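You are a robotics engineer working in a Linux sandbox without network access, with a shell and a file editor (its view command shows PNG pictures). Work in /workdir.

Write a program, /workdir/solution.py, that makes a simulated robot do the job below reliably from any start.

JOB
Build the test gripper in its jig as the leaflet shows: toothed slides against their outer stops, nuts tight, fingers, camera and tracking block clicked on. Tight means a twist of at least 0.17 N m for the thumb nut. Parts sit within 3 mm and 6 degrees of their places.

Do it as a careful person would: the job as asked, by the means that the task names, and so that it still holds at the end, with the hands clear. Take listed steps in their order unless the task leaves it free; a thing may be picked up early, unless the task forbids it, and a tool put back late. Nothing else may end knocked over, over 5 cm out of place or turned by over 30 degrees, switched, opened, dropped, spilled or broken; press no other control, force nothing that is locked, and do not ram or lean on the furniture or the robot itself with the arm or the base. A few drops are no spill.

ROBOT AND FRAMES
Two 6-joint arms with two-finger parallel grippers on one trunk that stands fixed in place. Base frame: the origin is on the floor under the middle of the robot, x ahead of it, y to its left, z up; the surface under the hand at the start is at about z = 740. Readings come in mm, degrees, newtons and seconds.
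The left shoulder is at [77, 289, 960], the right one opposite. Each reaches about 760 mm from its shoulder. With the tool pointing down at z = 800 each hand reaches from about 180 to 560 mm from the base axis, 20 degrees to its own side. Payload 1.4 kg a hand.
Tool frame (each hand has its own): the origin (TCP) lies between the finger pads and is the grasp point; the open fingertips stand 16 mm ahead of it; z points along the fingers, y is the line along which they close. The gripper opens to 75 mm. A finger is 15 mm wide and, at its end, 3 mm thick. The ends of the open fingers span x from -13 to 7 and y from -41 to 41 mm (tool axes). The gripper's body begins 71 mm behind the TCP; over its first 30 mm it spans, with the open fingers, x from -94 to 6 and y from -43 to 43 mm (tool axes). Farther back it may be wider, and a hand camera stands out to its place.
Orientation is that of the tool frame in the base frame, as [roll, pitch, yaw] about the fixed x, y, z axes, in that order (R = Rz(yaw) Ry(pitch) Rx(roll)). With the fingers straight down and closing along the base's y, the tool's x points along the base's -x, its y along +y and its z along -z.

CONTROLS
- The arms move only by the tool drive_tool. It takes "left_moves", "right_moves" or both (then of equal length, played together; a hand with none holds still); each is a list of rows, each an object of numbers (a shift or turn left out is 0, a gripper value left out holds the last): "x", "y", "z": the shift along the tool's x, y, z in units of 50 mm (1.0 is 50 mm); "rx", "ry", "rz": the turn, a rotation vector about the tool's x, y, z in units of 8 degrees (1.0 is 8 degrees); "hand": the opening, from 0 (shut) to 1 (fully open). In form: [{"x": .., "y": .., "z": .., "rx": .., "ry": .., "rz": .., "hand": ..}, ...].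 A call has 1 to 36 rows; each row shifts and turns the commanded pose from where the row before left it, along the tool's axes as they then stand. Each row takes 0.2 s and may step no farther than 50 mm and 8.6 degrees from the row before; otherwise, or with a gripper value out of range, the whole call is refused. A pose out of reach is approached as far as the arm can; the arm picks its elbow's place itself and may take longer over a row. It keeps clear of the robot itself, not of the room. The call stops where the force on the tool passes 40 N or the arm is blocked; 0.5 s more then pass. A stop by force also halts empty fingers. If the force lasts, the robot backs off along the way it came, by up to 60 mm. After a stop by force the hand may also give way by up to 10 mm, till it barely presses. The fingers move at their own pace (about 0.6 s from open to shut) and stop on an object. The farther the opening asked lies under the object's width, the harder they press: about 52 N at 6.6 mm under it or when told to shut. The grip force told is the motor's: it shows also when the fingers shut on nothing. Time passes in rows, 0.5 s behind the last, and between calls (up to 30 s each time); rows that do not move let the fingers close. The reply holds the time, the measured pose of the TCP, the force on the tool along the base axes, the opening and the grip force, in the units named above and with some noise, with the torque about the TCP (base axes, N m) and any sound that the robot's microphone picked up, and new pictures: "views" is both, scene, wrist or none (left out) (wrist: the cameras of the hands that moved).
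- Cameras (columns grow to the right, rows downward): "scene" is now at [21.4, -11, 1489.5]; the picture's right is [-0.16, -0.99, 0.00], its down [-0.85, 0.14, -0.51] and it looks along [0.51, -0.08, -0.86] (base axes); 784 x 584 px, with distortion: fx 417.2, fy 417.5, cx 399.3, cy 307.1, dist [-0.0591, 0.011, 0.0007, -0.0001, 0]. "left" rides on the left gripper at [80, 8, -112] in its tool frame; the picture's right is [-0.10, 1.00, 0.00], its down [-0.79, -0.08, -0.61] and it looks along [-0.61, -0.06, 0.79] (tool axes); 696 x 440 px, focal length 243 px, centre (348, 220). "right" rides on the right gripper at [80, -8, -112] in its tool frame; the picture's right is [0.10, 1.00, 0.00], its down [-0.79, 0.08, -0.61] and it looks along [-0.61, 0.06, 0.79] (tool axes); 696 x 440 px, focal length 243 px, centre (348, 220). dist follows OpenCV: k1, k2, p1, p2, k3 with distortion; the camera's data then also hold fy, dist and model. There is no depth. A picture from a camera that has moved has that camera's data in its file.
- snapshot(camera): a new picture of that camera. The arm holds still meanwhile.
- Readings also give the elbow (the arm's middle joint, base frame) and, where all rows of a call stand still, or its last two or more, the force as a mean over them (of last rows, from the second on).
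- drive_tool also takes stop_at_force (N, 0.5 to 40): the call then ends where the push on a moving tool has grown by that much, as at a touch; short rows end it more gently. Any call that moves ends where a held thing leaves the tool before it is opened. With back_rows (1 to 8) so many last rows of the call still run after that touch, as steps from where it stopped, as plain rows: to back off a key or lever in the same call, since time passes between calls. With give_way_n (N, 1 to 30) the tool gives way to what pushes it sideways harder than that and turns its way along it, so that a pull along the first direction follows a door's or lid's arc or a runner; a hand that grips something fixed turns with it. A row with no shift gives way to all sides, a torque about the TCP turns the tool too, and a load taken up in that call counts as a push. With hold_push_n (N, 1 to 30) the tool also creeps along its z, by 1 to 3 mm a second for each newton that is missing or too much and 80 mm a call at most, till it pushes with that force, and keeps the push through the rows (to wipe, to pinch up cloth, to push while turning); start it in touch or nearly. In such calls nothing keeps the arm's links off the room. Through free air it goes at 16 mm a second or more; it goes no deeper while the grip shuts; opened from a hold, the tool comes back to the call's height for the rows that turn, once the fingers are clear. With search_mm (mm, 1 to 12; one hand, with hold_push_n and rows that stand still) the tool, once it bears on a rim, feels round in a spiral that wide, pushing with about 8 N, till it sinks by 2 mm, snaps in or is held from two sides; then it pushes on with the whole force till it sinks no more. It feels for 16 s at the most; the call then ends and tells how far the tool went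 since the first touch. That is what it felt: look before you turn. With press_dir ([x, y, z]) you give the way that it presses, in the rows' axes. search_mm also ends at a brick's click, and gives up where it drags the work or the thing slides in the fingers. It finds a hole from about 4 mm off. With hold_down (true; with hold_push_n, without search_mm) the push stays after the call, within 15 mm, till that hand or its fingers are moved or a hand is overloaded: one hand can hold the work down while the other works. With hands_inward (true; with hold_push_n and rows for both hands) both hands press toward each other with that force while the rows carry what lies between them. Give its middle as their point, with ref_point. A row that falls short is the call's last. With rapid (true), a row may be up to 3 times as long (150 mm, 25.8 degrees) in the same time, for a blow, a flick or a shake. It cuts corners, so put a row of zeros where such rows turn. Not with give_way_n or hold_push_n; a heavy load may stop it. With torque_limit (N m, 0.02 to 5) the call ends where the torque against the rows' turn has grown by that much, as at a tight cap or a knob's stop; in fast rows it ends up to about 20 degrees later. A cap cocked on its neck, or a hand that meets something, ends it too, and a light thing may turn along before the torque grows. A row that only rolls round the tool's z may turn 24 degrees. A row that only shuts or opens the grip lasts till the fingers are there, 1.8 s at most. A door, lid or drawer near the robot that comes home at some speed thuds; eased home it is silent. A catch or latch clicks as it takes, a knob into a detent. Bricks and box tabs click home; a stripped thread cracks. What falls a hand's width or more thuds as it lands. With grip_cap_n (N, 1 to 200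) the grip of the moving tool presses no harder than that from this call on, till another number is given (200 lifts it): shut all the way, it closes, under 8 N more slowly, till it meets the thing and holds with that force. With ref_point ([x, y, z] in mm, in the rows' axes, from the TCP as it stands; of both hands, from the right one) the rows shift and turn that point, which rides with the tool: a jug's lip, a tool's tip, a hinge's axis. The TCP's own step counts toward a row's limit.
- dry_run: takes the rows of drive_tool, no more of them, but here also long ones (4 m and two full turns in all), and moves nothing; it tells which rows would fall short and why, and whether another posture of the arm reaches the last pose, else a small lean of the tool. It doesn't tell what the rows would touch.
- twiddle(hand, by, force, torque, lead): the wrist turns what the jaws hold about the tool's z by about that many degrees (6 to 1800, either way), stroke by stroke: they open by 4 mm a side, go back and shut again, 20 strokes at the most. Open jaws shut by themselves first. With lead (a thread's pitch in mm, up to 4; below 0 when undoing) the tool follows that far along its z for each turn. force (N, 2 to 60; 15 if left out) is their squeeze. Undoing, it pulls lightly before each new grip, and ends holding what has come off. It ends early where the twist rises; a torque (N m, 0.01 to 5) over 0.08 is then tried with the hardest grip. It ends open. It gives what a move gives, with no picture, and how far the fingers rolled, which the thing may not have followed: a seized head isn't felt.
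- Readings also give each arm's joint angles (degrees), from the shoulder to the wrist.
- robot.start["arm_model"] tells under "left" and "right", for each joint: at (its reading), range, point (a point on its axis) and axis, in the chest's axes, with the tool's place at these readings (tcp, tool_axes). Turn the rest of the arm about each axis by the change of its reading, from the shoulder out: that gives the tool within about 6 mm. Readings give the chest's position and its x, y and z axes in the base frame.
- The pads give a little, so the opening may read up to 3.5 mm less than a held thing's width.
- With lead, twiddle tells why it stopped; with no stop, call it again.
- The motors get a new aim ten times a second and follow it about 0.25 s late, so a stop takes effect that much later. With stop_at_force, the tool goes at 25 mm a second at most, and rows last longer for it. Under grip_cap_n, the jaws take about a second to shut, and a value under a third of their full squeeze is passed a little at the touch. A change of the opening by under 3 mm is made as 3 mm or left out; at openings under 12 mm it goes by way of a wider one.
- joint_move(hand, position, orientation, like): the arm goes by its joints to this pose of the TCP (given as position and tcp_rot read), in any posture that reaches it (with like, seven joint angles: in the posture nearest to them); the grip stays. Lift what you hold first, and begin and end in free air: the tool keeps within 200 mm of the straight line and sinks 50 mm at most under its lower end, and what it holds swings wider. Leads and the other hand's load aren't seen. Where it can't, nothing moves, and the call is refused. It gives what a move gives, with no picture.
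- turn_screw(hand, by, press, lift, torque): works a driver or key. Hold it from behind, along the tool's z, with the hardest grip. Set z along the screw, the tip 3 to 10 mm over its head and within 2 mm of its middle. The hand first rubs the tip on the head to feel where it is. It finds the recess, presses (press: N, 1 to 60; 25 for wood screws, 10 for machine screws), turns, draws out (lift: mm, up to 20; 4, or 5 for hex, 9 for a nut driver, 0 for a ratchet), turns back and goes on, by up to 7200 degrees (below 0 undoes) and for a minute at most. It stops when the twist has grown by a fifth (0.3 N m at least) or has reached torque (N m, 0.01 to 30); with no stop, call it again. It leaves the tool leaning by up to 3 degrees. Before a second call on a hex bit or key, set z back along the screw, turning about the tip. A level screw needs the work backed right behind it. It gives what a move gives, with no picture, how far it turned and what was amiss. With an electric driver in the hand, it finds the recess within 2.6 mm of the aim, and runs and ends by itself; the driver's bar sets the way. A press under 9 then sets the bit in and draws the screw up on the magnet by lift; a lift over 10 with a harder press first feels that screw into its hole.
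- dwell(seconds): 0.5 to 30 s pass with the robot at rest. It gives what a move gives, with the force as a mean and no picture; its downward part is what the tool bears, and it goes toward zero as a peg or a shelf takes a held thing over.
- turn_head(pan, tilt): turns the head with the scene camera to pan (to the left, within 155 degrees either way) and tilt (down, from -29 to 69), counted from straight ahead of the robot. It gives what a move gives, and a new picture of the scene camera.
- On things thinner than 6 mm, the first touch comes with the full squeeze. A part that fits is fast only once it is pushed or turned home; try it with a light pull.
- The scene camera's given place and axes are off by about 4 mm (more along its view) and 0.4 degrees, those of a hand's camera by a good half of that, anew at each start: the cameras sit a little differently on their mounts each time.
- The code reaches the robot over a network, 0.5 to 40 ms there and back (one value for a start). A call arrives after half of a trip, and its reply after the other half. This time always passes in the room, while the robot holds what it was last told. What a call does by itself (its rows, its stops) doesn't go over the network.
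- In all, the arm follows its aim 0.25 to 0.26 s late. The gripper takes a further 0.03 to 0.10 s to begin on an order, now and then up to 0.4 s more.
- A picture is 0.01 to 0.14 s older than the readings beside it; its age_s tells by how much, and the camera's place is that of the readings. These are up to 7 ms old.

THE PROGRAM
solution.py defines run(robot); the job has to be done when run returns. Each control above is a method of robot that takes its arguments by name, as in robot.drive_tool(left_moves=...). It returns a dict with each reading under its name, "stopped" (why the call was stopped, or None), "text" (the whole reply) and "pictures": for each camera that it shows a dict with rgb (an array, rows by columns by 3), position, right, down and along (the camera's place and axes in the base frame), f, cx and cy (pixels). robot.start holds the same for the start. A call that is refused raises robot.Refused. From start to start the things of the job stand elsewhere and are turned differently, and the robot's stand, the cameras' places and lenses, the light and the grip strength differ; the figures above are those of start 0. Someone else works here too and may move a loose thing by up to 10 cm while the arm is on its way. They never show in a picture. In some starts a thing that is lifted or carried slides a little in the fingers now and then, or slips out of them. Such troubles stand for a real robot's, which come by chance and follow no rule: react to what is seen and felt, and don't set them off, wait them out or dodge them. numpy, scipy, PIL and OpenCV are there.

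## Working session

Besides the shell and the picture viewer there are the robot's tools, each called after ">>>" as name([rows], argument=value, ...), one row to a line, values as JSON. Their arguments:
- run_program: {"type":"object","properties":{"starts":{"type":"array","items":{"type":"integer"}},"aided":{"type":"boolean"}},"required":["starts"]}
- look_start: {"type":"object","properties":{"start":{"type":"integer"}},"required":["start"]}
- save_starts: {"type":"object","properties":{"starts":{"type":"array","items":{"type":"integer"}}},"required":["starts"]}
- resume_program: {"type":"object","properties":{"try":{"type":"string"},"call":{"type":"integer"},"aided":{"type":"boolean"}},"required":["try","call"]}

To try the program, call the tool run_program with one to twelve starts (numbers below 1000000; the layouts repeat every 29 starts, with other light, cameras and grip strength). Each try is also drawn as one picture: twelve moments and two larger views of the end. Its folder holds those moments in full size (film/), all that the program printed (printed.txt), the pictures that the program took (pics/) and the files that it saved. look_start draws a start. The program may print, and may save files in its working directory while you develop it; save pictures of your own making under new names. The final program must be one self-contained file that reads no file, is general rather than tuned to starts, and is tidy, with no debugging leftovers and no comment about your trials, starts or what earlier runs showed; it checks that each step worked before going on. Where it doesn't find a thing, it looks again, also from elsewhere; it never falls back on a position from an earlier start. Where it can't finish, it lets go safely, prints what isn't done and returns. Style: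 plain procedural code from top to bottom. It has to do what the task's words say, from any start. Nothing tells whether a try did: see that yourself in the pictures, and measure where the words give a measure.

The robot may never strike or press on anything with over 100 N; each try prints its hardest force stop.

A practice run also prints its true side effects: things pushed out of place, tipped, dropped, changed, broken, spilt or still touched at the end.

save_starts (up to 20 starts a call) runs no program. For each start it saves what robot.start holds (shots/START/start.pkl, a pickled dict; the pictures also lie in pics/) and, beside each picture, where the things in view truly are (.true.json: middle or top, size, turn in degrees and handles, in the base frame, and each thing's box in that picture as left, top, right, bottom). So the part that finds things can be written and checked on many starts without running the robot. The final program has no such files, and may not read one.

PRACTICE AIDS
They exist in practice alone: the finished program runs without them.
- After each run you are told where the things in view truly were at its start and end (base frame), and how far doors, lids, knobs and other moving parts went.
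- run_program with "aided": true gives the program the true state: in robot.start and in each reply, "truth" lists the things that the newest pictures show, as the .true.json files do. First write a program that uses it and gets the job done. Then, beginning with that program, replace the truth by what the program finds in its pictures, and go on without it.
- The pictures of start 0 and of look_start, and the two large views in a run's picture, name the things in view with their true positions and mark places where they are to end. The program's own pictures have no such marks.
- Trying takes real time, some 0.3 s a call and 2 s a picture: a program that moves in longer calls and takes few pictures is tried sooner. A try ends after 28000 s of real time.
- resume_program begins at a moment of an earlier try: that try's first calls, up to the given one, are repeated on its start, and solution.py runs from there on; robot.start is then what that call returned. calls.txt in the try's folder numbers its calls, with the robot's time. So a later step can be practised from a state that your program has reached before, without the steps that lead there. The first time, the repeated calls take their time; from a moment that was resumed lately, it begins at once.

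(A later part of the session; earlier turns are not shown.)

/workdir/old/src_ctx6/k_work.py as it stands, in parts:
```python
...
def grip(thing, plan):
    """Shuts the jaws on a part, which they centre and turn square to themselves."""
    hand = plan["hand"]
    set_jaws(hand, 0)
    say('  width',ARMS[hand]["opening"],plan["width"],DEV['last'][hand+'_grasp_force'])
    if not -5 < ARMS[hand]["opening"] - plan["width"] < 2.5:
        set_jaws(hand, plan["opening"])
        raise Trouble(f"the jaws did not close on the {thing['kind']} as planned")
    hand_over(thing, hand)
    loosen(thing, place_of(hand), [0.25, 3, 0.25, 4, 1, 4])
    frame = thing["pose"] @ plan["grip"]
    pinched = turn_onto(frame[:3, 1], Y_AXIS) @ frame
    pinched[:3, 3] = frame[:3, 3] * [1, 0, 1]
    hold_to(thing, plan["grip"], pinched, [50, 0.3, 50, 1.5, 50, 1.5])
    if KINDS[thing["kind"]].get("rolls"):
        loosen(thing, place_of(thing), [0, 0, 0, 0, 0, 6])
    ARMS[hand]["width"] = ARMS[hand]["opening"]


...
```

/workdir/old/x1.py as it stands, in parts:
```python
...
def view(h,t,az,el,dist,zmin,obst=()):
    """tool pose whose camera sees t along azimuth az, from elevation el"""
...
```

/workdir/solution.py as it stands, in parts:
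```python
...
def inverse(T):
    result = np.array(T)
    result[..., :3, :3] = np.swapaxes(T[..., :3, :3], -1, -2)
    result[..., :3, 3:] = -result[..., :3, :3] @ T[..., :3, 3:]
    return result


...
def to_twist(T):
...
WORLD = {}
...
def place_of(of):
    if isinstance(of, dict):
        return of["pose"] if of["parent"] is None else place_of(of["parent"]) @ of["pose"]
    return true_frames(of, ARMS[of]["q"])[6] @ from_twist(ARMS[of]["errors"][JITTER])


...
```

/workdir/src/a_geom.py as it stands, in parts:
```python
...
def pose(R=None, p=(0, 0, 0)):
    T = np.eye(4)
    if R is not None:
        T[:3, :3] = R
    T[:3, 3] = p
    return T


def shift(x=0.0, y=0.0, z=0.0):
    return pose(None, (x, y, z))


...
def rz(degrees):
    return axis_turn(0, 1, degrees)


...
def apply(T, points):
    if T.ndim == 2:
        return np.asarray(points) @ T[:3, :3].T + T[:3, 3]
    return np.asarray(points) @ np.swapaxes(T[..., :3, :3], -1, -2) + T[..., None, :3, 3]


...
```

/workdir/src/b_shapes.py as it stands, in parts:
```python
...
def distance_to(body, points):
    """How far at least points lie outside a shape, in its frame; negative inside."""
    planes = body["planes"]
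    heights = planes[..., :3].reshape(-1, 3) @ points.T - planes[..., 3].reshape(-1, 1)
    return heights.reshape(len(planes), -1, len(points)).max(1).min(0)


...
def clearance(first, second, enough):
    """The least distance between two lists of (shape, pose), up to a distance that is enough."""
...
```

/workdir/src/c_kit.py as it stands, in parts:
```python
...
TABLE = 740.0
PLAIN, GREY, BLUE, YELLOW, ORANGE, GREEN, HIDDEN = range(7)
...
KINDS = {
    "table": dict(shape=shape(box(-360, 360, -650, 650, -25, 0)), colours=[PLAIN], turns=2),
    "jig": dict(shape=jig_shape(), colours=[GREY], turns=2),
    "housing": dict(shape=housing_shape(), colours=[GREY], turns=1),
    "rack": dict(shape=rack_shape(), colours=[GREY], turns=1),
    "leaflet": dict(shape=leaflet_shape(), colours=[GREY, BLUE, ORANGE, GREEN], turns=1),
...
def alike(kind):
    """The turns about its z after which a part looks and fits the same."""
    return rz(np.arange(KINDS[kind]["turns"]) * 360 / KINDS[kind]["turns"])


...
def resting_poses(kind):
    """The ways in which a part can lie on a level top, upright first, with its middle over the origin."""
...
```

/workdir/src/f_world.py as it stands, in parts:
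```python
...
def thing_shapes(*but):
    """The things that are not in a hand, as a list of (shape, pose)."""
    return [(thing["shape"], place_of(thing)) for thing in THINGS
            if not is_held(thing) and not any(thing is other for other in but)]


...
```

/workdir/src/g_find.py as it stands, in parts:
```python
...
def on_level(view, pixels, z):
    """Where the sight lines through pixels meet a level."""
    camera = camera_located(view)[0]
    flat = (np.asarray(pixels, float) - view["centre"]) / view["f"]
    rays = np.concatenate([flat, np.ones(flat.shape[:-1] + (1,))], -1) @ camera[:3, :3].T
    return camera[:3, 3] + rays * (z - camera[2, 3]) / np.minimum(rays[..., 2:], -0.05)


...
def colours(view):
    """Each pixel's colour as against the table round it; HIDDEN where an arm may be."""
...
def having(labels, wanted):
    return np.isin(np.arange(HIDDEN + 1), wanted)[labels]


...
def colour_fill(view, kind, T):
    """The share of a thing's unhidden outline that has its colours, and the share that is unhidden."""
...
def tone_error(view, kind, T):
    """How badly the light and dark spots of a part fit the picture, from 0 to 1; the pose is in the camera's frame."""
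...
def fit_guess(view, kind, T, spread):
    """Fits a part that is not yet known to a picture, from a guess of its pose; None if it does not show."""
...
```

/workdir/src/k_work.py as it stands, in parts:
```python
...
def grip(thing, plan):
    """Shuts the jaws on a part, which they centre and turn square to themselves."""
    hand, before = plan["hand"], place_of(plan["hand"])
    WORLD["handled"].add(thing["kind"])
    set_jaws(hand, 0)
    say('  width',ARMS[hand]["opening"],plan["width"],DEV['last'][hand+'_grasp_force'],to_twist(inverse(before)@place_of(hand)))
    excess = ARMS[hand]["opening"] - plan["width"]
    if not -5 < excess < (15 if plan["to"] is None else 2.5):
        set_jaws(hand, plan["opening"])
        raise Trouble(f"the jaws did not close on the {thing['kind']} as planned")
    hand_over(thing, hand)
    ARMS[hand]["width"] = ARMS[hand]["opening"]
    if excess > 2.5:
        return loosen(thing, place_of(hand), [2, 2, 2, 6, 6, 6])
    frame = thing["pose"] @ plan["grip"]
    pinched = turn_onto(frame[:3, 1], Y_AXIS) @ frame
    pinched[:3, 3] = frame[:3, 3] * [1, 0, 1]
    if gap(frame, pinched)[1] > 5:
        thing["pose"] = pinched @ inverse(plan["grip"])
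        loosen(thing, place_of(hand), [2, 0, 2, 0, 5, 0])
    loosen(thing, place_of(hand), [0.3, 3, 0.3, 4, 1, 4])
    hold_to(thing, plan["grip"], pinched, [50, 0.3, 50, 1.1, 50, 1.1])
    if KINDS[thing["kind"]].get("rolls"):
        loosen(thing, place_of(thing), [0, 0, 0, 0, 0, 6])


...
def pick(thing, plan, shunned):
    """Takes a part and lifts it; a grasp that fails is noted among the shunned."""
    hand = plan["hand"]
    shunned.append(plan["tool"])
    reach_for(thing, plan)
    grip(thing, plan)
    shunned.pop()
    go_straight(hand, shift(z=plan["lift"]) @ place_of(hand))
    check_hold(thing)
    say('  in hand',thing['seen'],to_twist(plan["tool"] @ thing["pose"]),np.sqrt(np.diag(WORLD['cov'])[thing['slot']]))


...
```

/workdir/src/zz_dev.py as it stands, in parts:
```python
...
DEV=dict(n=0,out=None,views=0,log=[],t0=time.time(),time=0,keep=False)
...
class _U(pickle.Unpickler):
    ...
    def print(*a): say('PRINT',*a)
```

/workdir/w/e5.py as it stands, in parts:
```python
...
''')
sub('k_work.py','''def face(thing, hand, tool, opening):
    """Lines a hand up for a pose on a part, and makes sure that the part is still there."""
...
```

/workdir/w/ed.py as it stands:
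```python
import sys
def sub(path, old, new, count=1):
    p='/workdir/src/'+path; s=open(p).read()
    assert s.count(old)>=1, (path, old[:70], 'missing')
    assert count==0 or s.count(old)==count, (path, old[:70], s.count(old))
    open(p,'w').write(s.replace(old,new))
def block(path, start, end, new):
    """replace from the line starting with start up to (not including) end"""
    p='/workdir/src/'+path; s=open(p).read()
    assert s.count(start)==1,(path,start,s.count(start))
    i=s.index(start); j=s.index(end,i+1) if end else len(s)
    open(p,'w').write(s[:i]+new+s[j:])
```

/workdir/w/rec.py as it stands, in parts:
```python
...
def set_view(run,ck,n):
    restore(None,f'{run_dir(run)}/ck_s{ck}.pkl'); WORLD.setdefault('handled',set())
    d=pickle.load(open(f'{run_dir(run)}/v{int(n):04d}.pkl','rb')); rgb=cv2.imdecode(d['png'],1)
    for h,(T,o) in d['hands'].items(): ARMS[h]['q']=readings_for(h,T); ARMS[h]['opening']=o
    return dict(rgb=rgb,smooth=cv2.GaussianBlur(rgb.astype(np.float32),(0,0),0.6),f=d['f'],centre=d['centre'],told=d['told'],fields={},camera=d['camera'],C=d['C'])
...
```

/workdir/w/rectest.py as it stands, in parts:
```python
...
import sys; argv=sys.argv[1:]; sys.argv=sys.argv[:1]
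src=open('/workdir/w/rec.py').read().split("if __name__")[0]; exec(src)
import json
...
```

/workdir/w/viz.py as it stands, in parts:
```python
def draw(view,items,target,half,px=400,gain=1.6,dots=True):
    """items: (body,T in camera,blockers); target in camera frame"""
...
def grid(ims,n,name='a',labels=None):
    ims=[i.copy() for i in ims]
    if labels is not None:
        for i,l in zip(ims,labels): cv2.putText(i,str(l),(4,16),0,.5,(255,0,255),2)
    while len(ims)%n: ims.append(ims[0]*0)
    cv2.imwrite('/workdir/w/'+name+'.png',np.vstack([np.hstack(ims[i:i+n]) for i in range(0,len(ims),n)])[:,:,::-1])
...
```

```bash
cd /workdir && cp -r src old/src_ctx10 && cat src/a_geom.py | head -40; cat src/d_edges.py; python3 -c "import pyflakes" ; python3 -c "import pylint"; grep -n "say(\|DEV\|checkpoint\|report()" src/[a-z]_*.py | grep -v "^\S*\s*say(" 
```

```text
"""Builds the test gripper in its jig with two arms, following the leaflet.

The parts are known by their dimensions. They are found by colour in the head camera's picture and measured by
fitting their edges to the hand cameras' pictures. One Kalman filter keeps their places and the arms' reading errors.
Each part is picked, regrasped on the table where need be, lined up over its seat by sight and pushed home by feel.
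"""

import contextlib
import itertools

import cv2
import numpy as np
from scipy.spatial import ConvexHull
from scipy.spatial.transform import Rotation

# ---------------------------------------------------------------------------
# Poses: 4 x 4 matrices, millimetres and degrees
# ---------------------------------------------------------------------------

UP = np.array([0.0, 0.0, 1.0])


def pose(R=None, p=(0, 0, 0)):
    T = np.eye(4)
    if R is not None:
        T[:3, :3] = R
    T[:3, 3] = p
    return T


def shift(x=0.0, y=0.0, z=0.0):
    return pose(None, (x, y, z))


def axis_turn(i, j, degrees):
    a = np.radians(degrees)
    T = np.zeros(np.shape(a) + (4, 4)) + np.eye(4)
    T[..., i, i] = T[..., j, j] = np.cos(a)
    T[..., j, i] = np.sin(a)
    T[..., i, j] = -T[..., j, i]
# ---------------------------------------------------------------------------
# Fitting shapes to the edges in a picture; poses here are in the camera's frame
# ---------------------------------------------------------------------------

OUTLINE_DOUBT = 0.25  # pixels by which blur may swell or shrink an outline


def make_view(picture):
    """A picture without lens distortion, with its camera's data."""
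    rgb = np.ascontiguousarray(picture["rgb"])
    f, centre = float(picture["f"]), np.array([picture["cx"], picture["cy"]], float)
    if "dist" in picture:
        lens = np.array([[f, 0, centre[0]], [0, picture.get("fy", f), centre[1]], [0, 0, 1]])
        ideal = np.array([[f, 0, centre[0]], [0, f, centre[1]], [0, 0, 1]])
        maps = cv2.initUndistortRectifyMap(lens, np.array(picture["dist"], float), None, ideal,
                                           rgb.shape[1::-1], cv2.CV_32FC1)
        rgb = cv2.remap(rgb, maps[0], maps[1], cv2.INTER_CUBIC, borderMode=cv2.BORDER_REPLICATE)
    axes = Rotation.from_matrix(np.c_[picture["right"], picture["down"], picture["along"]]).as_matrix()
    return dict(rgb=rgb, smooth=cv2.GaussianBlur(rgb.astype(np.float32), (0, 0), 0.6), f=f, centre=centre - 0.5,
                told=pose(axes, picture["position"]), fields={})


def project(view, points):
    return points[..., :2] / np.maximum(points[..., 2:], 1e-3) * view["f"] + view["centre"]


def in_picture(view, pixels, border=3):
    height, width = view["rgb"].shape[:2]
    return ((pixels >= border) & (pixels <= np.array([width, height]) - 1 - border)).all(-1)


def sample(image, pixels):
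    flat = pixels.reshape(len(pixels), -1, 2).astype(np.float32)
    values = cv2.remap(image, flat, None, cv2.INTER_LINEAR, borderMode=cv2.BORDER_REPLICATE)
    return values.reshape(pixels.shape[:-1] + image.shape[2:])


def silhouette(view, shapes, size=None):
    """The mask of a list of (shape, pose)."""
    mask = np.zeros(size or view["rgb"].shape[:2], np.uint8)
    for points in (apply(T, hull) for body, T in shapes for hull in body["hulls"]):
        ahead, behind = points[points[:, 2] > 10], points[points[:, 2] <= 10]
        if len(ahead) and len(behind):
            reach = behind - ahead[:, None]
            cuts = ahead[:, None] + reach * (10 - ahead[:, None, 2:]) / reach[..., 2:]
            ahead = np.vstack([ahead, cuts.reshape(-1, 3)])
        if len(ahead):
            cv2.fillConvexPoly(mask, cv2.convexHull((16 * project(view, ahead)).astype(np.int32)), 1, shift=4)
    return mask


def hidden(points, blockers, grow):
    """Which points lie behind one of the blockers, a list of (shape, pose)."""
    result = np.zeros(len(points), bool)
    rays = unit(points)
    for body, T in blockers:
        aside = cross(rays, apply(T, body["centre"]))
        near = np.flatnonzero((dot(aside, aside) < (body["reach"] + 3) ** 2) & ~result)
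        if len(near):
            back = inverse(T)
            normals, offsets = body["planes"][..., :3], body["planes"][..., 3:] + grow
            rate = normals @ (back[:3, :3] @ points[near].T) + 1e-12
            t = (offsets - normals @ back[:3, 3:]) / rate
            enter, leave = np.where(rate < 0, t, 0).max(1), np.where(rate > 0, t, 1).min(1)
            result[near] = (np.maximum(enter, 0) < np.minimum(leave, 1)).any(0)
    return result


def visible_edges(view, body, T, blockers):
    """The edges that the camera sees: rows of point, tangent, outward normal (body frame) and an outline flag."""
    e = body["edges"]
    axis, tangent, first, second, radius, kind = e[:, 0:3], e[:, 3:6], e[:, 6:9], e[:, 9:12], e[:, 12:13], e[:, 13]
    middle = unit(first + second)
    sight = unit(inverse(T)[:3, 3] - axis - radius * middle)
    a, b = dot(first, sight), dot(second, sight)
    outline = (a > 0) != (b > 0)
    across = unit(cross(tangent, sight))
    across *= np.where(dot(across, middle) < 0, -1, 1)[:, None]
    points = axis + radius * np.where(outline[:, None], across, middle)
    seen = apply(T, points)
    keep = (outline | (np.minimum(a, b) > 0.12) & (kind != SMOOTH)) & (np.abs(dot(tangent, sight)) < 0.97)
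    index = np.flatnonzero(keep & (seen[:, 2] > 15) & in_picture(view, project(view, seen)))
    lifted_off = apply(T, points[index] + 0.3 * sight[index] + 0.3 * middle[index])
    index = index[~hidden(lifted_off, [(body, T)], -0.45) & ~hidden(lifted_off, blockers, 0.0)]
    return np.c_[points, tangent, across, outline][index]


def edge_lines(view, T, edges):
    """Pixels of edge points, the edges' outward normals in the picture, and how these pixels move with a twist."""
    seen = apply(T, edges[:, :3])
    pixels = project(view, seen)
    along = unit(project(view, apply(T, edges[:, :3] + 0.1 * edges[:, 3:6])) - pixels)
    normals = np.c_[along[:, 1], -along[:, 0]]
    side = dot(normals, project(view, apply(T, edges[:, :3] + 0.1 * edges[:, 6:9])) - pixels)
    normals *= np.where(side < 0, -1, 1)[:, None]
    pull = (np.c_[normals, -dot(normals, seen[:, :2]) / seen[:, 2]] * (view["f"] / seen[:, 2:])) @ T[:3, :3]
    return pixels, normals, np.c_[pull, np.radians(cross(edges[:, :3], pull))]


def find_edges(view, pixels, normals, span):
    """Offsets along the normals to the likeliest edges within span pixels, and how distinct these are (0 to 1)."""
    steps = np.arange(-np.ceil(span) - 1, np.ceil(span) + 1.1, 0.5)
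    along = np.c_[-normals[:, 1], normals[:, 0]]
    line = pixels[:, None] + steps[None, :, None] * normals[:, None]
    profile = sum(sample(view["smooth"], line + k * along[:, None]) for k in (-1.2, 0, 1.2)) / 3
    slope = np.linalg.norm(profile[:, 2:] - profile[:, :-2], axis=2)
    level = profile.mean((1, 2))[:, None]
    left, mid, right = slope[:, :-2], slope[:, 1:-1], slope[:, 2:]
    distinct = mid ** 2 / (mid ** 2 + (5 + 0.06 * level) ** 2)
    merit = np.where((mid >= left) & (mid > right), distinct * mid ** 0.35 * np.exp(-(steps[2:-2] / span) ** 2), 0)
    rows, best = np.arange(len(pixels)), merit.argmax(1)
    left, mid, right = left[rows, best], mid[rows, best], right[rows, best]
    fine = 0.25 * (left - right) / np.minimum(left - 2 * mid + right, -1e-6)
    return steps[2:-2][best] + np.clip(fine, -0.3, 0.3), np.where(merit[rows, best] > 0, distinct[rows, best], 0)


def edge_evidence(view, T, edges, span):
    """What the picture says about a twist of the body: information matrix, gradient and the share of edges met."""
    pixels, normals, rates = edge_lines(view, T, edges)
    offsets, distinct = find_edges(view, pixels, normals, span)
    weight = distinct * (0.5 + 0.5 * edges[:, 9]) / (1 + (offsets / (0.4 * span)) ** 2) ** 2
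    met = np.average(distinct * np.exp(-(offsets / 1.1) ** 2), weights=0.5 + 0.5 * edges[:, 9])
    weight *= min(1.0, 0.25 * EDGE_STEP * view["f"] / length(T[:3, 3])) / (0.35 + 0.25 * span) ** 2
    rates = np.c_[rates, edges[:, 9]]
    H, g = rates.T @ (rates * weight[:, None]), rates.T @ (weight * offsets)
    swelling = H[:6, 6] / (H[6, 6] + 1 / OUTLINE_DOUBT ** 2)
    return H[:6, :6] - np.outer(swelling, H[6, :6]), g[:6] - swelling * g[6], met


def edge_field(view, blur):
    """Per pixel: edge strength times the cosine and sine of twice the edge normal's angle."""
    if blur not in view["fields"]:
        image = cv2.GaussianBlur(view["rgb"].astype(np.float32), (0, 0), max(0.8, 0.4 * blur))
        gx, gy = (cv2.Sobel(image, cv2.CV_32F, *d, scale=0.125 * max(1.0, 0.5 * blur)) for d in ((1, 0), (0, 1)))
        xx, yy, xy = dot(gx, gx), dot(gy, gy), dot(gx, gy)
        scale = xx + yy + (4 + 0.08 * image.mean(2)) ** 2
        view["fields"][blur] = cv2.GaussianBlur(np.dstack([(xx - yy) / scale, 2 * xy / scale]), (0, 0), 0.6 * blur)
    return view["fields"][blur]


def likely_twists(view, T, edges, cov):
    """Twists within their covariance at which the edges roughly fit the picture, found from coarse to fine."""
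    edges = edges[thinned(len(edges), 120)]
    _, n, rates = edge_lines(view, T, edges)
    doubled = np.c_[n[:, 0] ** 2 - n[:, 1] ** 2, 2 * n[:, 0] * n[:, 1]]
    root = np.linalg.cholesky(cov)
    _, sizes, ways = np.linalg.svd(rates @ root / np.sqrt(len(edges)), full_matrices=False)
    chance, best, spread = np.random.default_rng(0), np.zeros((1, 6)), np.full(6, 1.5)
    for blur, finer in ((6, 3), (3, 1.5), (1.5, 0)):
        if sizes[0] > 0.9 and (finer == 0 or np.prod(1 + 4 * sizes / finer) > 1500):
            draws = np.repeat(best, 1800 // len(best), 0)
            draws = np.vstack([best, draws + chance.normal(size=draws.shape) * spread * (sizes > 0.3 * blur)])
            pixels = project(view, apply(T @ from_twists(draws @ ways @ root.T), edges[:, :3]))
            scores = (dot(sample(edge_field(view, blur), pixels), doubled) * in_picture(view, pixels, 0)).mean(1)
            scores -= 0.003 * dot(draws, draws)
            kept = []
            for _ in range(6 if finer else 3):
                kept.append(scores.argmax())
                scores[np.linalg.norm((draws - draws[kept[-1]]) * sizes, axis=1) < 1.2 * blur] = -np.inf
            best, spread = draws[np.unique(kept)], np.minimum(1.0, 0.5 * blur / np.maximum(sizes, 1e-6))
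    return best @ ways @ root.T


def fit_edges(view, body, T, cov, blockers):
    """The twist, within its covariance, that best lays a body's edges on the picture's; None if too few show."""
    edges = visible_edges(view, body, T, blockers)
    if len(edges) < 10:
        return None
    cov = cov + 1e-6 * np.eye(6)
    prior = np.linalg.inv(cov)

    def settle(twist, edges, spans):
        for span in spans:
            H, g, met = edge_evidence(view, T @ from_twist(twist), edges, span)
            g = g + H @ twist
            twist = np.linalg.solve(H + prior, g)
        surprise = twist @ prior @ twist
        return dict(twist=twist, H=H, g=g, met=met, surprise=surprise, length=(1 + edges[:, 9]).sum(),
                    merit=met - 0.004 * surprise)

    some = edges[thinned(len(edges), 200)]
    rough = max((settle(twist, some, (4, 3, 2.5, 2, 2)) for twist in likely_twists(view, T, edges, cov)),
                key=lambda fit: fit["merit"])
    edges = visible_edges(view, body, T @ from_twist(rough["twist"]), blockers)
    return settle(rough["twist"], edges, (2, 2, 1.5, 1.5)) if len(edges) >= 10 else None


src/f_world.py:73:        arm['force']=np.array(reply[hand + "_ft_force"])  # DEV
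src/i_look.py:67:    DEV['ms']=[f"{t['kind'][:4]}{'' if r else '?' if r is None else '!'}{t['met']*100:.0f}" for t,r in results if t['met'] and (camera!='scene' or not r)]+[str([round(p[0],2) for p in passes])]*(len(passes)>1)
src/m_job.py:70:    report()
src/m_job.py:223:            checkpoint(f"s{STEPS.index(step)}")
src/m_job.py:228:        checkpoint("s15")Traceback (most recent call last):
  File "<string>", line 1, in <module>
    import pyflakes
ModuleNotFoundError: No module named 'pyflakes'
Traceback (most recent call last):
  File "<string>", line 1, in <module>
    import pylint
ModuleNotFoundError: No module named 'pylint'
```

```bash
cd /workdir && cat > build.sh <<'E'
#!/bin/bash
# usage: build.sh [experiment.py]  -> solution.py (dev build when an experiment is given, else the clean final file)
cd /workdir
if [ -n "$1" ]; then cat src/[a-z]_*.py src/zz_dev.py "$1" > solution.py
else cat src/[a-z]_*.py | grep -v -E '^\s*(say\(|DEV\[|checkpoint\(|report\(\))|# DEV$' > solution.py; python3 w/lint.py solution.py; fi
python3 -m py_compile solution.py && wc -l solution.py
E
cat > w/lint.py <<'E'
import ast,sys,builtins,re
src=open(sys.argv[1]).read(); tree=ast.parse(src)
for i,l in enumerate(src.split('\n'),1):
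    if len(l)>120: print('long',i,len(l),l.strip()[:50])
    if l!=l.rstrip(): print('trailing',i)
top={}
for n in tree.body:
    if isinstance(n,(ast.FunctionDef,ast.ClassDef)):
        if n.name in top: print('twice',n.name)
        top[n.name]=n.lineno
    elif isinstance(n,(ast.Import,ast.ImportFrom)):
        for a in n.names: top[a.asname or a.name]=n.lineno
    else:
        for m in ast.walk(n):
            if isinstance(m,ast.Name) and isinstance(m.ctx,ast.Store) and isinstance(n,ast.Assign) and any(m in ast.walk(t) for t in n.targets): top[m.id]=n.lineno
used={m.id for m in ast.walk(tree) if isinstance(m,ast.Name) and isinstance(m.ctx,ast.Load)}
print('unused top:',[k for k in top if k not in used and k!='run'])
for f in tree.body:
    if isinstance(f,ast.FunctionDef):
        st={m.id for m in ast.walk(f) if isinstance(m,ast.Name) and isinstance(m.ctx,ast.Store)}
        args={a.arg for m in ast.walk(f) if isinstance(m,ast.arguments) for a in m.args+m.kwonlyargs+[x for x in (m.vararg,m.kwarg) if x]}
        inner={m.name for m in ast.walk(f) if isinstance(m,(ast.FunctionDef,ast.ExceptHandler)) and m is not f and m.name}
        ld={m.id for m in ast.walk(f) if isinstance(m,ast.Name) and isinstance(m.ctx,ast.Load)}
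        u=[k for k in st|{a.arg for a in f.args.args} if k not in ld and k!='_']
        if u: print('unused in',f.name,u)
        u=[k for k in ld if k not in st|args|inner and k not in top and not hasattr(builtins,k)]
        if u: print('UNDEFINED in',f.name,u)
print('blank runs:',[src[:m.start()].count('\n')+1 for m in re.finditer(r'\n\n\n\n',src)])
E
cd w && python3 - <<'E'
from ed import *
sub('k_work.py','''    hand, before = plan["hand"], place_of(plan["hand"])
    WORLD["handled"]''','''    hand = plan["hand"]
    WORLD["handled"]''')
sub('k_work.py',''',DEV['last'][hand+'_grasp_force'],to_twist(inverse(before)@place_of(hand)))''',''',DEV['last'][hand+'_grasp_force'])''')
E
cd .. && ./build.sh
```

```text
long 243 121 rows.append(edge_rows(spread(a, b), unit(b - a), n
long 503 122 return [(point + rise * UP, axis, width, cost + ri
long 506 137 # A kind: its shape, colours (the main one first),
long 518 126 grips=flat_grips([(0, 0, 31)], 8, 30) + flat_grips
long 539 129 + flat_grips([(-9, -3, 44), (-9, 3, 44)], 8.1, cos
long 819 127 sections = [(16 + spare, -5.6 - spare, 5.9 + spare
long 829 125 CAMERA_CASE = shape(box(-20, 80, -18, 18, -138, -1
long 973 122 return pose(Rotation.from_euler("xyz", reply[hand 
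long 1336 122 window = cv2.warpAffine(cv2.blur(worth, (round(1 /
long 1585 121 path = [raised(hand, start, first)] * (first > 0) 
long 1979 128 places += [(shift(*spot, TABLE) @ rz(yaw) @ rest, 
long 1981 128 costs = np.array([np.concatenate([stance_costs(han
long 1992 124 openings[place, hold] = stance_opening(hand, kind,
long 2002 123 to=places[end][0], seat=end - 1 if goals[end] else
long 2017 125 for slant, side, i in zip(*np.unravel_index(np.arg
long 2020 122 return dict(thing=thing, hand=HANDS[side], tool=in
long 2039 125 stops = np.stack([readings_for(hand, shift(*offset
long 2291 121 path = straight(hand, place_of(hand), tool_for(thi
long 2310 127 if all(clearance(jaw_shapes(tool, width), around, 
long 2526 123 fits = [fit_guess(view, kind, shift(z=z) @ seat, [
long 2542 123 for thing in [thing for thing in THINGS if surplus
unused top: ['X_AXIS', 'Z_AXIS']
unused in retighten ['attempt']
blank runs: []
2661 solution.py
```

```bash
cd /workdir && cat w/rec.py w/dev.py; sed -n 100,203p src/b_shapes.py
```

```text
"""rec.py RUN ck view x y [kind-to-forget]: recognise offline on a saved view"""
exec(open('/workdir/w/dev.py').read())
def run_dir(run):
    a=str(run).split('_'); return sorted(glob.glob(f'/workdir/runs/{int(a[0]):03d}_start'+(a[1] if len(a)>1 else '*')))[0]
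_cl=camera_located
def camera_located(view):
    return (view['C'],located(None)[1]) if 'C' in view else _cl(view)
def set_view(run,ck,n):
    restore(None,f'{run_dir(run)}/ck_s{ck}.pkl'); WORLD.setdefault('handled',set())
    d=pickle.load(open(f'{run_dir(run)}/v{int(n):04d}.pkl','rb')); rgb=cv2.imdecode(d['png'],1)
    for h,(T,o) in d['hands'].items(): ARMS[h]['q']=readings_for(h,T); ARMS[h]['opening']=o
    return dict(rgb=rgb,smooth=cv2.GaussianBlur(rgb.astype(np.float32),(0,0),0.6),f=d['f'],centre=d['centre'],told=d['told'],fields={},camera=d['camera'],C=d['C'])
if __name__=='__main__':
    run,ck,x,y=sys.argv[1],sys.argv[2],float(sys.argv[3]),float(sys.argv[4]); ims=[]; ns=sys.argv[5:]
    for n in ns:
        v=set_view(run,ck,n)
        for t in list(THINGS):
            if is_loose(t) and length(middle_of(t)[:2]-[x,y])<25: forget(t)
        WORLD['handled']=set(os.environ.get('H','').split())
        patch=min(strays(v),key=lambda p:length(p['place'][:2]-[x,y])); labels=unexplained(v); fits=[]
        for kind,T in guesses_for(v,labels,patch):
            f=fit_guess(v,kind,T,LYING)
            if f:
                f['ov']=overlap(v,labels,patch,kind,f['place']); f['te']=tone_error(v,kind,f['pose']); f['m2']=f['merit']+f['ov']-1.5*f['te']; fits.append(f)
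        fits.sort(key=lambda f:-f['m2'])
        for f in fits[:5]: print(n,f['kind'],f['place'][2,:3].round(2),f"met {f['met']:.2f} merit {f['merit']:.2f} ov {f['ov']:.2f} te {f['te']:.2f} len {f['length']:.0f} -> {f['m2']:.2f}")
        recognise(v,patch)
        c=apply(inverse(v['C']),patch['place']); items=[(KINDS[f['kind']]['shape'],f['pose'],[]) for f in fits[:1]]
        half=float(os.environ.get('HALF',40)); ims.append((draw(v,items,c,half,380,dots=False),draw(v,items,c,half,380)))
    grid([a for a,b in ims]+[b for a,b in ims],len(ns),'a',ns+ns)
exec(open('/workdir/w/load.py').read())
exec(compile(open('/workdir/src/zz_dev.py').read().replace("open('out.txt','w')","sys.stdout"),'zz','exec'))
    return convex([(x + a * half, y + b * half, z) for half, z in rings for a in (-1, 1) for b in (-1, 1)])


def mark(corners, z, radius=0.0):
    """The outline of a hole or of a print on a face that looks up."""
    points, normals, _ = contour(corners, radius)
    return [dict(edges=edge_rows(lifted(points, z), cross(UP, normals), UP, UP, 0, MARK))]


def square_mark(x, y, side, z, radius=0.0):
    return mark(rectangle(x - side / 2, x + side / 2, y - side / 2, y + side / 2), z, radius)


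def round_mark(x, y, diameter, z):
    return square_mark(x, y, diameter, z, diameter / 2 - 1e-3)


def band(corners, z, radius):
    """A level line round an upright wall."""
    points, normals, _ = contour(corners, radius)
    return [dict(edges=edge_rows(lifted(points, z), cross(UP, normals), normals, normals, 0, MARK))]


def moved(T, pieces):
    result = []
    for piece in pieces:
        edges = piece["edges"].copy()
        edges[:, :3] = apply(T, edges[:, :3])
        for i in (3, 6, 9):
            edges[:, i:i + 3] = edges[:, i:i + 3] @ T[:3, :3].T
        result.append(dict(edges=edges))
        if "planes" in piece:
            normals = piece["planes"][:, :3] @ T[:3, :3].T
            result[-1].update(planes=np.c_[normals, piece["planes"][:, 3] + normals @ T[:3, 3]],
                              hull=apply(T, piece["hull"]))
    return result


def twice(pieces):
    """The pieces and their copy half a turn round."""
    return pieces + moved(rz(180), pieces)


def shape(pieces, filling=None):
    """Joins pieces, less the edges at which a face runs on into another piece. A hollow thing names its filling."""
    solids = [p for p in pieces if "planes" in p]
    kept = []
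    for piece in pieces:
        e = piece["edges"]
        keep = np.ones(len(e), bool)
        for other in solids:
            if other is not piece and "planes" in piece:
                for a, b in ((e[:, 6:9], e[:, 9:12]), (e[:, 9:12], e[:, 6:9])):
                    probe = e[:, :3] + (e[:, 12:13] + 0.3) * a + np.where(e[:, 13:] == SMOOTH, 0, e[:, 12:13] - 0.1) * b
                    keep &= (probe @ other["planes"][:, :3].T - other["planes"][:, 3]).max(1) > 0
        kept.append(e[keep])
    solids = filling or solids
    most = max(len(s["planes"]) for s in solids)
    hull = np.vstack([s["hull"] for s in solids])
    centre = (hull.min(0) + hull.max(0)) / 2
    reach = np.linalg.norm(hull - centre, axis=1).max()
    rims = np.vstack([s["edges"] for s in solids])
    probes = np.vstack([hull, rims[:, :3] + rims[:, 12:13] * unit(rims[:, 6:9] + rims[:, 9:12])])
    cells = np.floor(probes / np.clip(reach / 10, 3.0, 20.0))
    balance = np.average([s["hull"].mean(0) for s in solids], 0, [ConvexHull(s["hull"]).volume for s in solids])
    return dict(edges=np.vstack(kept), hulls=[s["hull"] for s in solids], centre=centre, reach=reach, balance=balance,
                planes=np.array([np.resize(s["planes"], (most, 4)) for s in solids]),
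                hull=hull[ConvexHull(hull).vertices], probes=probes[np.unique(cells, axis=0, return_index=True)[1]])


def distance_to(body, points):
    """How far at least points lie outside a shape, in its frame; negative inside."""
    planes = body["planes"]
    heights = planes[..., :3].reshape(-1, 3) @ points.T - planes[..., 3].reshape(-1, 1)
    return heights.reshape(len(planes), -1, len(points)).max(1).min(0)


def least_distances(body, T, groups):
    """For each group of points, how far at least it lies outside a shape at a pose; exact only near it."""
    points = apply(inverse(T), groups)
    distances = np.linalg.norm(points - body["centre"], axis=-1) - body["reach"]
    near = distances < 50
    if near.any():
        distances[near] = distance_to(body, points[near])
    return distances.min(-1)


def clearance(first, second, enough):
    """The least distance between two lists of (shape, pose), up to a distance that is enough."""
    least = enough
    centres = np.array([apply(T, body["centre"]) for body, T in second]).reshape(-1, 3)
    reaches = np.array([body["reach"] for body, _ in second])
    for body, T in first:
        apart = np.linalg.norm(centres - apply(T, body["centre"]), axis=1) - reaches - body["reach"]
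        for other, U in (second[i] for i in np.flatnonzero(apart < least)):
            relative = inverse(U) @ T
            for a, b, into in ((body, other, relative), (other, body, inverse(relative))):
                points = apply(into, a["probes"])
                points = points[np.linalg.norm(points - b["centre"], axis=1) < b["reach"] + max(least, 0)]
                if len(points):
                    least = min(least, distance_to(b, points).min())
    return least
```

```bash
cd /workdir && cat > w/fall.py <<'E'
exec(open('/workdir/w/rec.py').read().split("if __name__")[0])
def changed_places(view, before):
    now, then = (np.log(cv2.GaussianBlur(rgb.astype(np.float32), (0, 0), 1.2) + 10) for rgb in (view["rgb"], before))
    change = np.abs(now - then - np.median(now - then, (0, 1))).max(2)
    cv2.imwrite('/workdir/w/b.png',cv2.resize(np.clip(change*800,0,255).astype(np.uint8)[100:480,100:700],None,fx=2,fy=2))
    changed = (change > 0.12) & view_table(view)
    _, parts, stats, middles = cv2.connectedComponentsWithStats(changed.astype(np.uint8))
    places = []
    for i in 1 + np.argsort(-stats[1:, 4]):
        if stats[i, 4] > 15 and having(colours(view)[parts == i], [PLAIN, HIDDEN]).mean() < 0.85:
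            line = on_level(view, middles[i], TABLE + np.arange(130, 0, -2.0)[:, None])
            room = np.min([distance_to(body, apply(inverse(T), line)) for body, T in thing_shapes()], 0)
            places.append(line[np.argmax(room < 9)]); print(stats[i],places[-1])
    return places
def view_table(v): colours(v); return v['table']
if __name__=='__main__':
    a=set_view('55_47',8,446); b=set_view('55_47',8,483)
    P=changed_places(b,a['rgb'])
E
python3 w/fall.py
```

```text
[405 300  20  18 238] [459.49 -28.55 820.  ]
```

View /workdir/w/b.png

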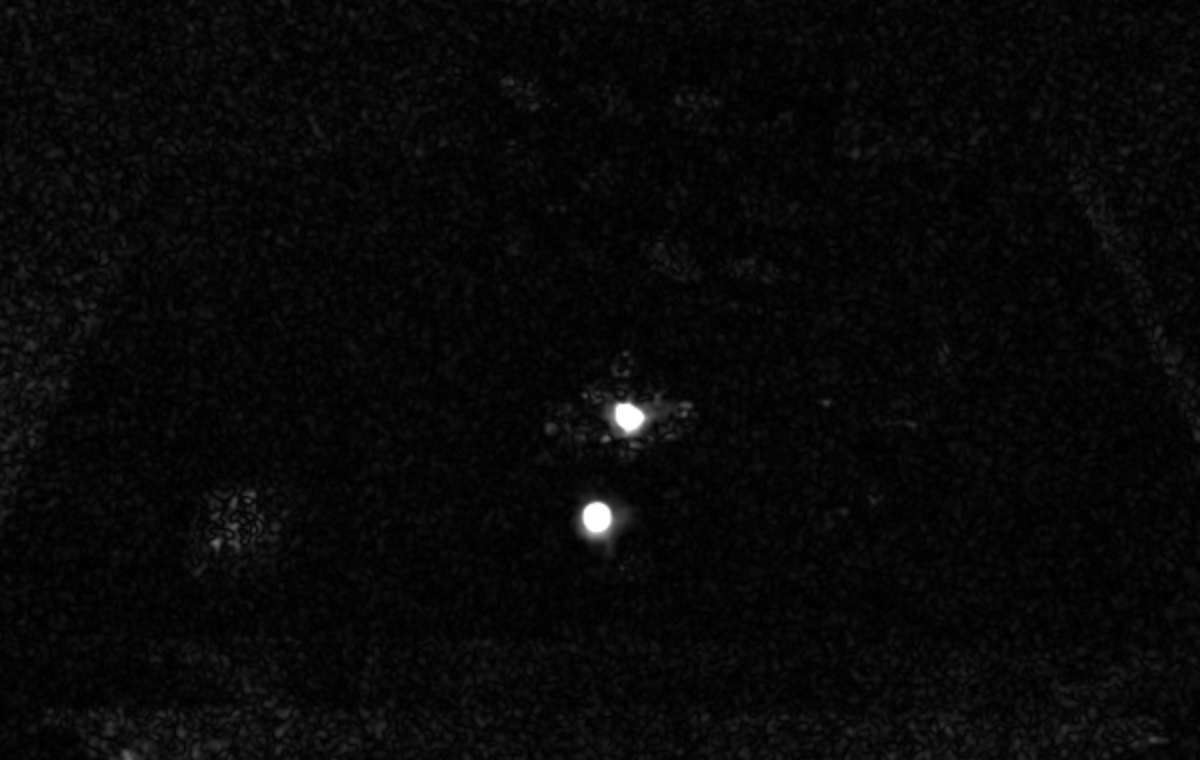

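```bash
cd /workdir && cat > w/fall2.py <<'E'
exec(open('/workdir/w/fall.py').read().split("if __name__")[0])
def tumbled_poses(kind, place):
    """Poses with the part's middle at a place: each way of resting all round, and turns of any sort."""
    turns = [rz(yaw) @ rest for rest in resting_poses(kind) for yaw in range(0, 360, 24)]
    turns += [pose(R) for R in Rotation.random(500, 0).as_matrix()]
    kept = []
    for T in turns:
        if not kept or turn_gaps(np.array(kept), T @ alike(kind)).min() > 20: kept.append(T)
    return [shift(*place - apply(T, KINDS[kind]["shape"]["centre"])) @ T for T in kept]
def turn_gaps(A,B):
    return np.degrees(np.arccos(np.clip((np.einsum('aij,bij->ab',A[:,:3,:3],B[:,:3,:3])-1)/2,-1,1)))
if __name__=='__main__':
  print({k:len(tumbled_poses(k,np.zeros(3))) for k in KINDS if 'grips' in KINDS[k]})
  ims=[]
  for n in (485,495,503):
    v=set_view('55_47',8,n); kind='nut'; place=np.array([459.5,-28.5,820]); t0=time.time()
    fits=[fit_guess(v,kind,T,[6,6,6,9,9,9]) for T in tumbled_poses(kind,place)]
    fits=sorted(filter(None,fits),key=lambda f:-f['merit'])
    print(len(fits),time.time()-t0)
    for f in fits[:5]: print(n,apply(f['place'],KINDS[kind]['shape']['centre']),f['place'][:3,2],f"met {f['met']:.2f} merit {f['merit']:.2f} te {tone_error(v,kind,f['pose']):.2f}",colour_fill(v,kind,f['place']),clearance([(KINDS[kind]['shape'],f['place'])],thing_shapes(),10))
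    c=apply(inverse(v['C']),place); items=[(KINDS[f['kind']]['shape'],f['pose'],[]) for f in fits[:1]]
    ims.append(draw(v,items,c,35,380))
  grid(ims,3,'a',[1,2,3])
E
python3 w/fall2.py
```

```text
Traceback (most recent call last):
  File "/workdir/w/fall2.py", line 1, in <module>
    exec(open('/workdir/w/fall.py').read().split("if __name__")[0])
    ~~~~^^^^^^^^^^^^^^^^^^^^^^^^^^^^^^^^^^^^^^^^^^^^^^^^^^^^^^^^^^^
  File "<string>", line 1
    exec(open('/workdir/w/rec.py').read().split("
                                                ^
SyntaxError: unterminated string literal (detected at line 1)
```

View /workdir/w/a.png

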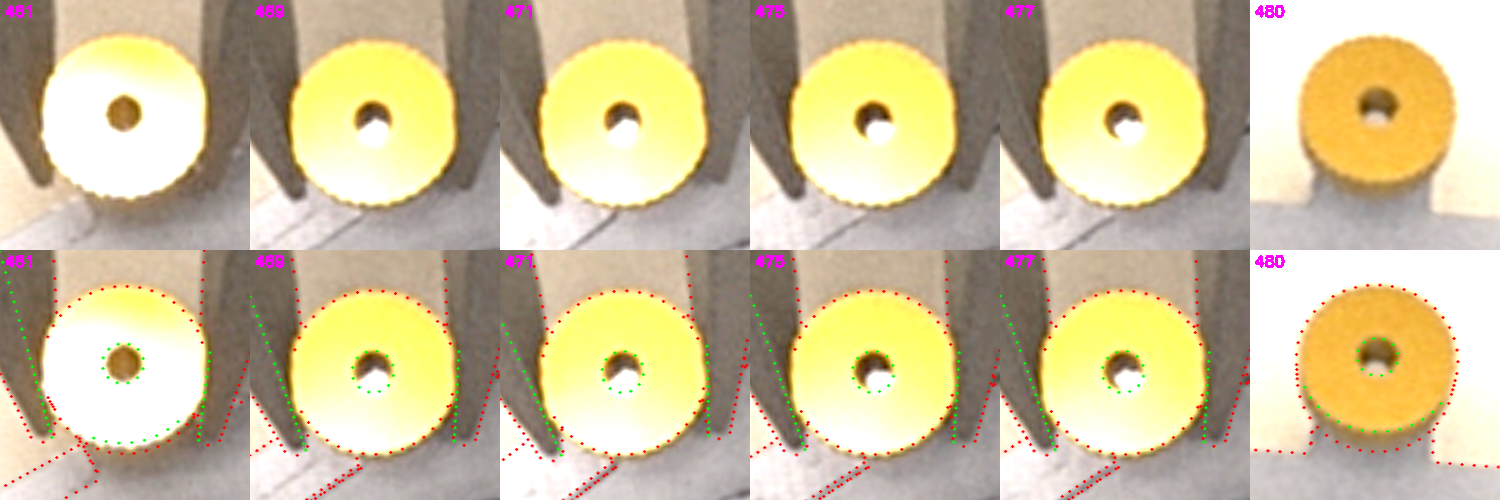

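```bash
cd /workdir && sed -i "1s/.*/exec(open('\/workdir\/w\/fall.py').read().rsplit('if __name__',1)[0])/" w/fall2.py && python3 w/fall2.py
```

```text
{'servo': 368, 'card': 259, 'deck': 274, 'pinion': 169, 'slide': 354, 'cover': 254, 'nut': 64, 'block': 369, 'camera': 163, 'finger': 365, 'tip': 258}
64 2.47530460357666
485 [465.08 -27.5  813.39] [ 0.54 -0.53  0.66] met 0.73 merit 0.72 te 0.00 (0.9033333333333333, 1.0) -1.1173669781984739
485 [464.72 -27.73 813.74] [ 0.54 -0.54  0.65] met 0.63 merit 0.60 te 0.00 (0.9166666666666666, 1.0) -0.946983297093154
485 [465.07 -27.54 813.38] [ 0.44 -0.55  0.71] met 0.61 merit 0.59 te 0.00 (0.9033333333333333, 1.0) -1.41543120901847
485 [464.48 -29.03 814.22] [ 0.49 -0.46  0.74] met 0.61 merit 0.58 te 0.00 (0.9166666666666666, 1.0) -0.5646055364237439
485 [463.49 -30.06 815.96] [ 0.57 -0.49  0.66] met 0.60 merit 0.57 te 0.00 (0.87, 1.0) 1.232728939527309
64 2.016094446182251
495 [462.57 -28.08 817.2 ] [ 0.5  -0.5   0.71] met 0.69 merit 0.69 te 0.10 (0.9533333333333334, 1.0) 0.6905196882685161
495 [461.81 -27.63 817.14] [ 0.55 -0.53  0.65] met 0.67 merit 0.65 te 0.10 (0.9233333333333333, 1.0) -0.0018538303232489284
495 [461.73 -27.62 817.35] [ 0.53 -0.54  0.66] met 0.67 merit 0.63 te 0.10 (0.9233333333333333, 1.0) 0.14783943315055836
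495 [462.05 -27.83 817.11] [ 0.54 -0.52  0.66] met 0.63 merit 0.59 te 0.10 (0.9295302013422819, 0.9933333333333333) 0.22116746044986968
495 [462.17 -28.1  818.24] [ 0.31 -0.43  0.85] met 0.58 merit 0.57 te 0.10 (0.9530201342281879, 0.9933333333333333) 1.250324388280255
64 1.9927291870117188
503 [464.06 -28.91 815.22] [ 0.56 -0.54  0.63] met 0.69 merit 0.69 te 0.10 (0.8366666666666667, 1.0) 0.7137566810697038
503 [464.09 -28.9  815.21] [ 0.56 -0.54  0.63] met 0.70 merit 0.67 te 0.10 (0.8366666666666667, 1.0) 0.39180634141639725
503 [463.96 -28.97 815.35] [ 0.56 -0.54  0.63] met 0.69 merit 0.66 te 0.10 (0.8433333333333334, 1.0) 0.5854801987835065
503 [462.55 -28.92 815.68] [ 0.78 -0.43  0.45] met 0.66 merit 0.66 te 0.10 (0.8366666666666667, 1.0) -0.7184350746234576
503 [462.91 -29.96 816.51] [ 0.52 -0.57  0.64] met 0.66 merit 0.63 te 0.10 (0.79, 1.0) 1.6028481146232423
```

View /workdir/w/a.png

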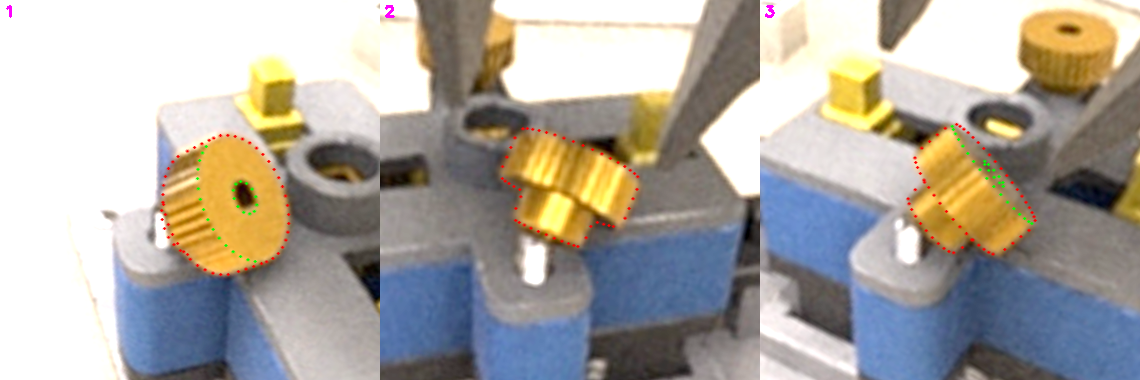

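```bash
cd /workdir && sed -n 40,151p src/a_geom.py; grep -n "handled" src/*.py
```

```text
    T[..., i, j] = -T[..., j, i]
    return T


def rx(degrees):
    return axis_turn(1, 2, degrees)


def ry(degrees):
    return axis_turn(2, 0, degrees)


def rz(degrees):
    return axis_turn(0, 1, degrees)


def inverse(T):
    result = np.array(T)
    result[..., :3, :3] = np.swapaxes(T[..., :3, :3], -1, -2)
    result[..., :3, 3:] = -result[..., :3, :3] @ T[..., :3, 3:]
    return result


def apply(T, points):
    if T.ndim == 2:
        return np.asarray(points) @ T[:3, :3].T + T[:3, 3]
    return np.asarray(points) @ np.swapaxes(T[..., :3, :3], -1, -2) + T[..., None, :3, 3]


def about(point, T):
    """The motion T made about a point instead of the origin."""
    return pose(None, point) @ T @ pose(None, -np.asarray(point, float))


def from_twist(v):
    """Pose from a shift (first three values) and a rotation vector (last three)."""
    return pose(cv2.Rodrigues(np.radians(np.array(v[3:], float)))[0], v[:3])


def from_twists(rows):
    T = np.tile(np.eye(4), (len(rows), 1, 1))
    T[:, :3, :3], T[:, :3, 3] = Rotation.from_rotvec(rows[:, 3:], degrees=True).as_matrix(), rows[:, :3]
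    return T


def to_twist(T):
    R = T[:3, :3]
    w = np.array([R[2, 1] - R[1, 2], R[0, 2] - R[2, 0], R[1, 0] - R[0, 1]]) / 2
    s, c = length(w), (np.trace(R) - 1) / 2
    if c < -0.9:
        return np.r_[T[:3, 3], Rotation.from_matrix(R).as_rotvec(degrees=True)]
    return np.r_[T[:3, 3], np.degrees(w * (np.arctan2(s, c) / s if s > 1e-9 else 1))]


def adjoint(T):
    """Carries a small twist from the frame T into the frame in which T is given."""
    A = np.zeros((6, 6))
    A[:3, :3] = A[3:, 3:] = T[:3, :3]
    x, y, z = np.radians(T[:3, 3])
    A[:3, 3:] = np.array([[0, -z, y], [z, 0, -x], [-y, x, 0]]) @ T[:3, :3]
    return A


def turn_onto(a, b):
    """The shortest turn that takes the direction a to b."""
    return pose(Rotation.align_vectors([b], [a])[0].as_matrix())


def between(A, B, fraction):
    return A @ from_twist(fraction * to_twist(inverse(A) @ B))


def length(v):
    return float(np.sqrt(np.dot(v, v)))


def dot(a, b):
    return np.einsum("...i,...i->...", a, b)


def unit(v):
    v = np.asarray(v, float)
    return v / np.maximum(np.sqrt(dot(v, v)), 1e-9)[..., None]


def cross(a, b):
    return a[..., [1, 2, 0]] * b[..., [2, 0, 1]] - a[..., [2, 0, 1]] * b[..., [1, 2, 0]]


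def angle_between(a, b):
    return np.degrees(np.arccos(np.clip(dot(unit(a), unit(b)), -1, 1)))


def gap(A, B):
    """Distance and angle between two poses."""
    v = to_twist(inverse(A) @ B)
    return length(v[:3]), length(v[3:])


def heading(v):
    return np.degrees(np.arctan2(v[..., 1], v[..., 0]))


def wrap(degrees, period=360.0):
    return (degrees + period / 2) % period - period / 2


def thinned(count, most):
    """At most so many evenly spread indices."""
    return np.linspace(0, count - 1, min(most, count)).astype(int)


src/f_world.py:44:                 built={}, tried=set(), handled=set(), snapped=False)
src/g_find.py:198:        may_lie = KINDS[fit["kind"]].get("lies") or fit["kind"] in WORLD["handled"]
src/k_work.py:84:    WORLD["handled"].add(thing["kind"])
src/k_work.py:160:    WORLD["handled"].add(thing["kind"])
```

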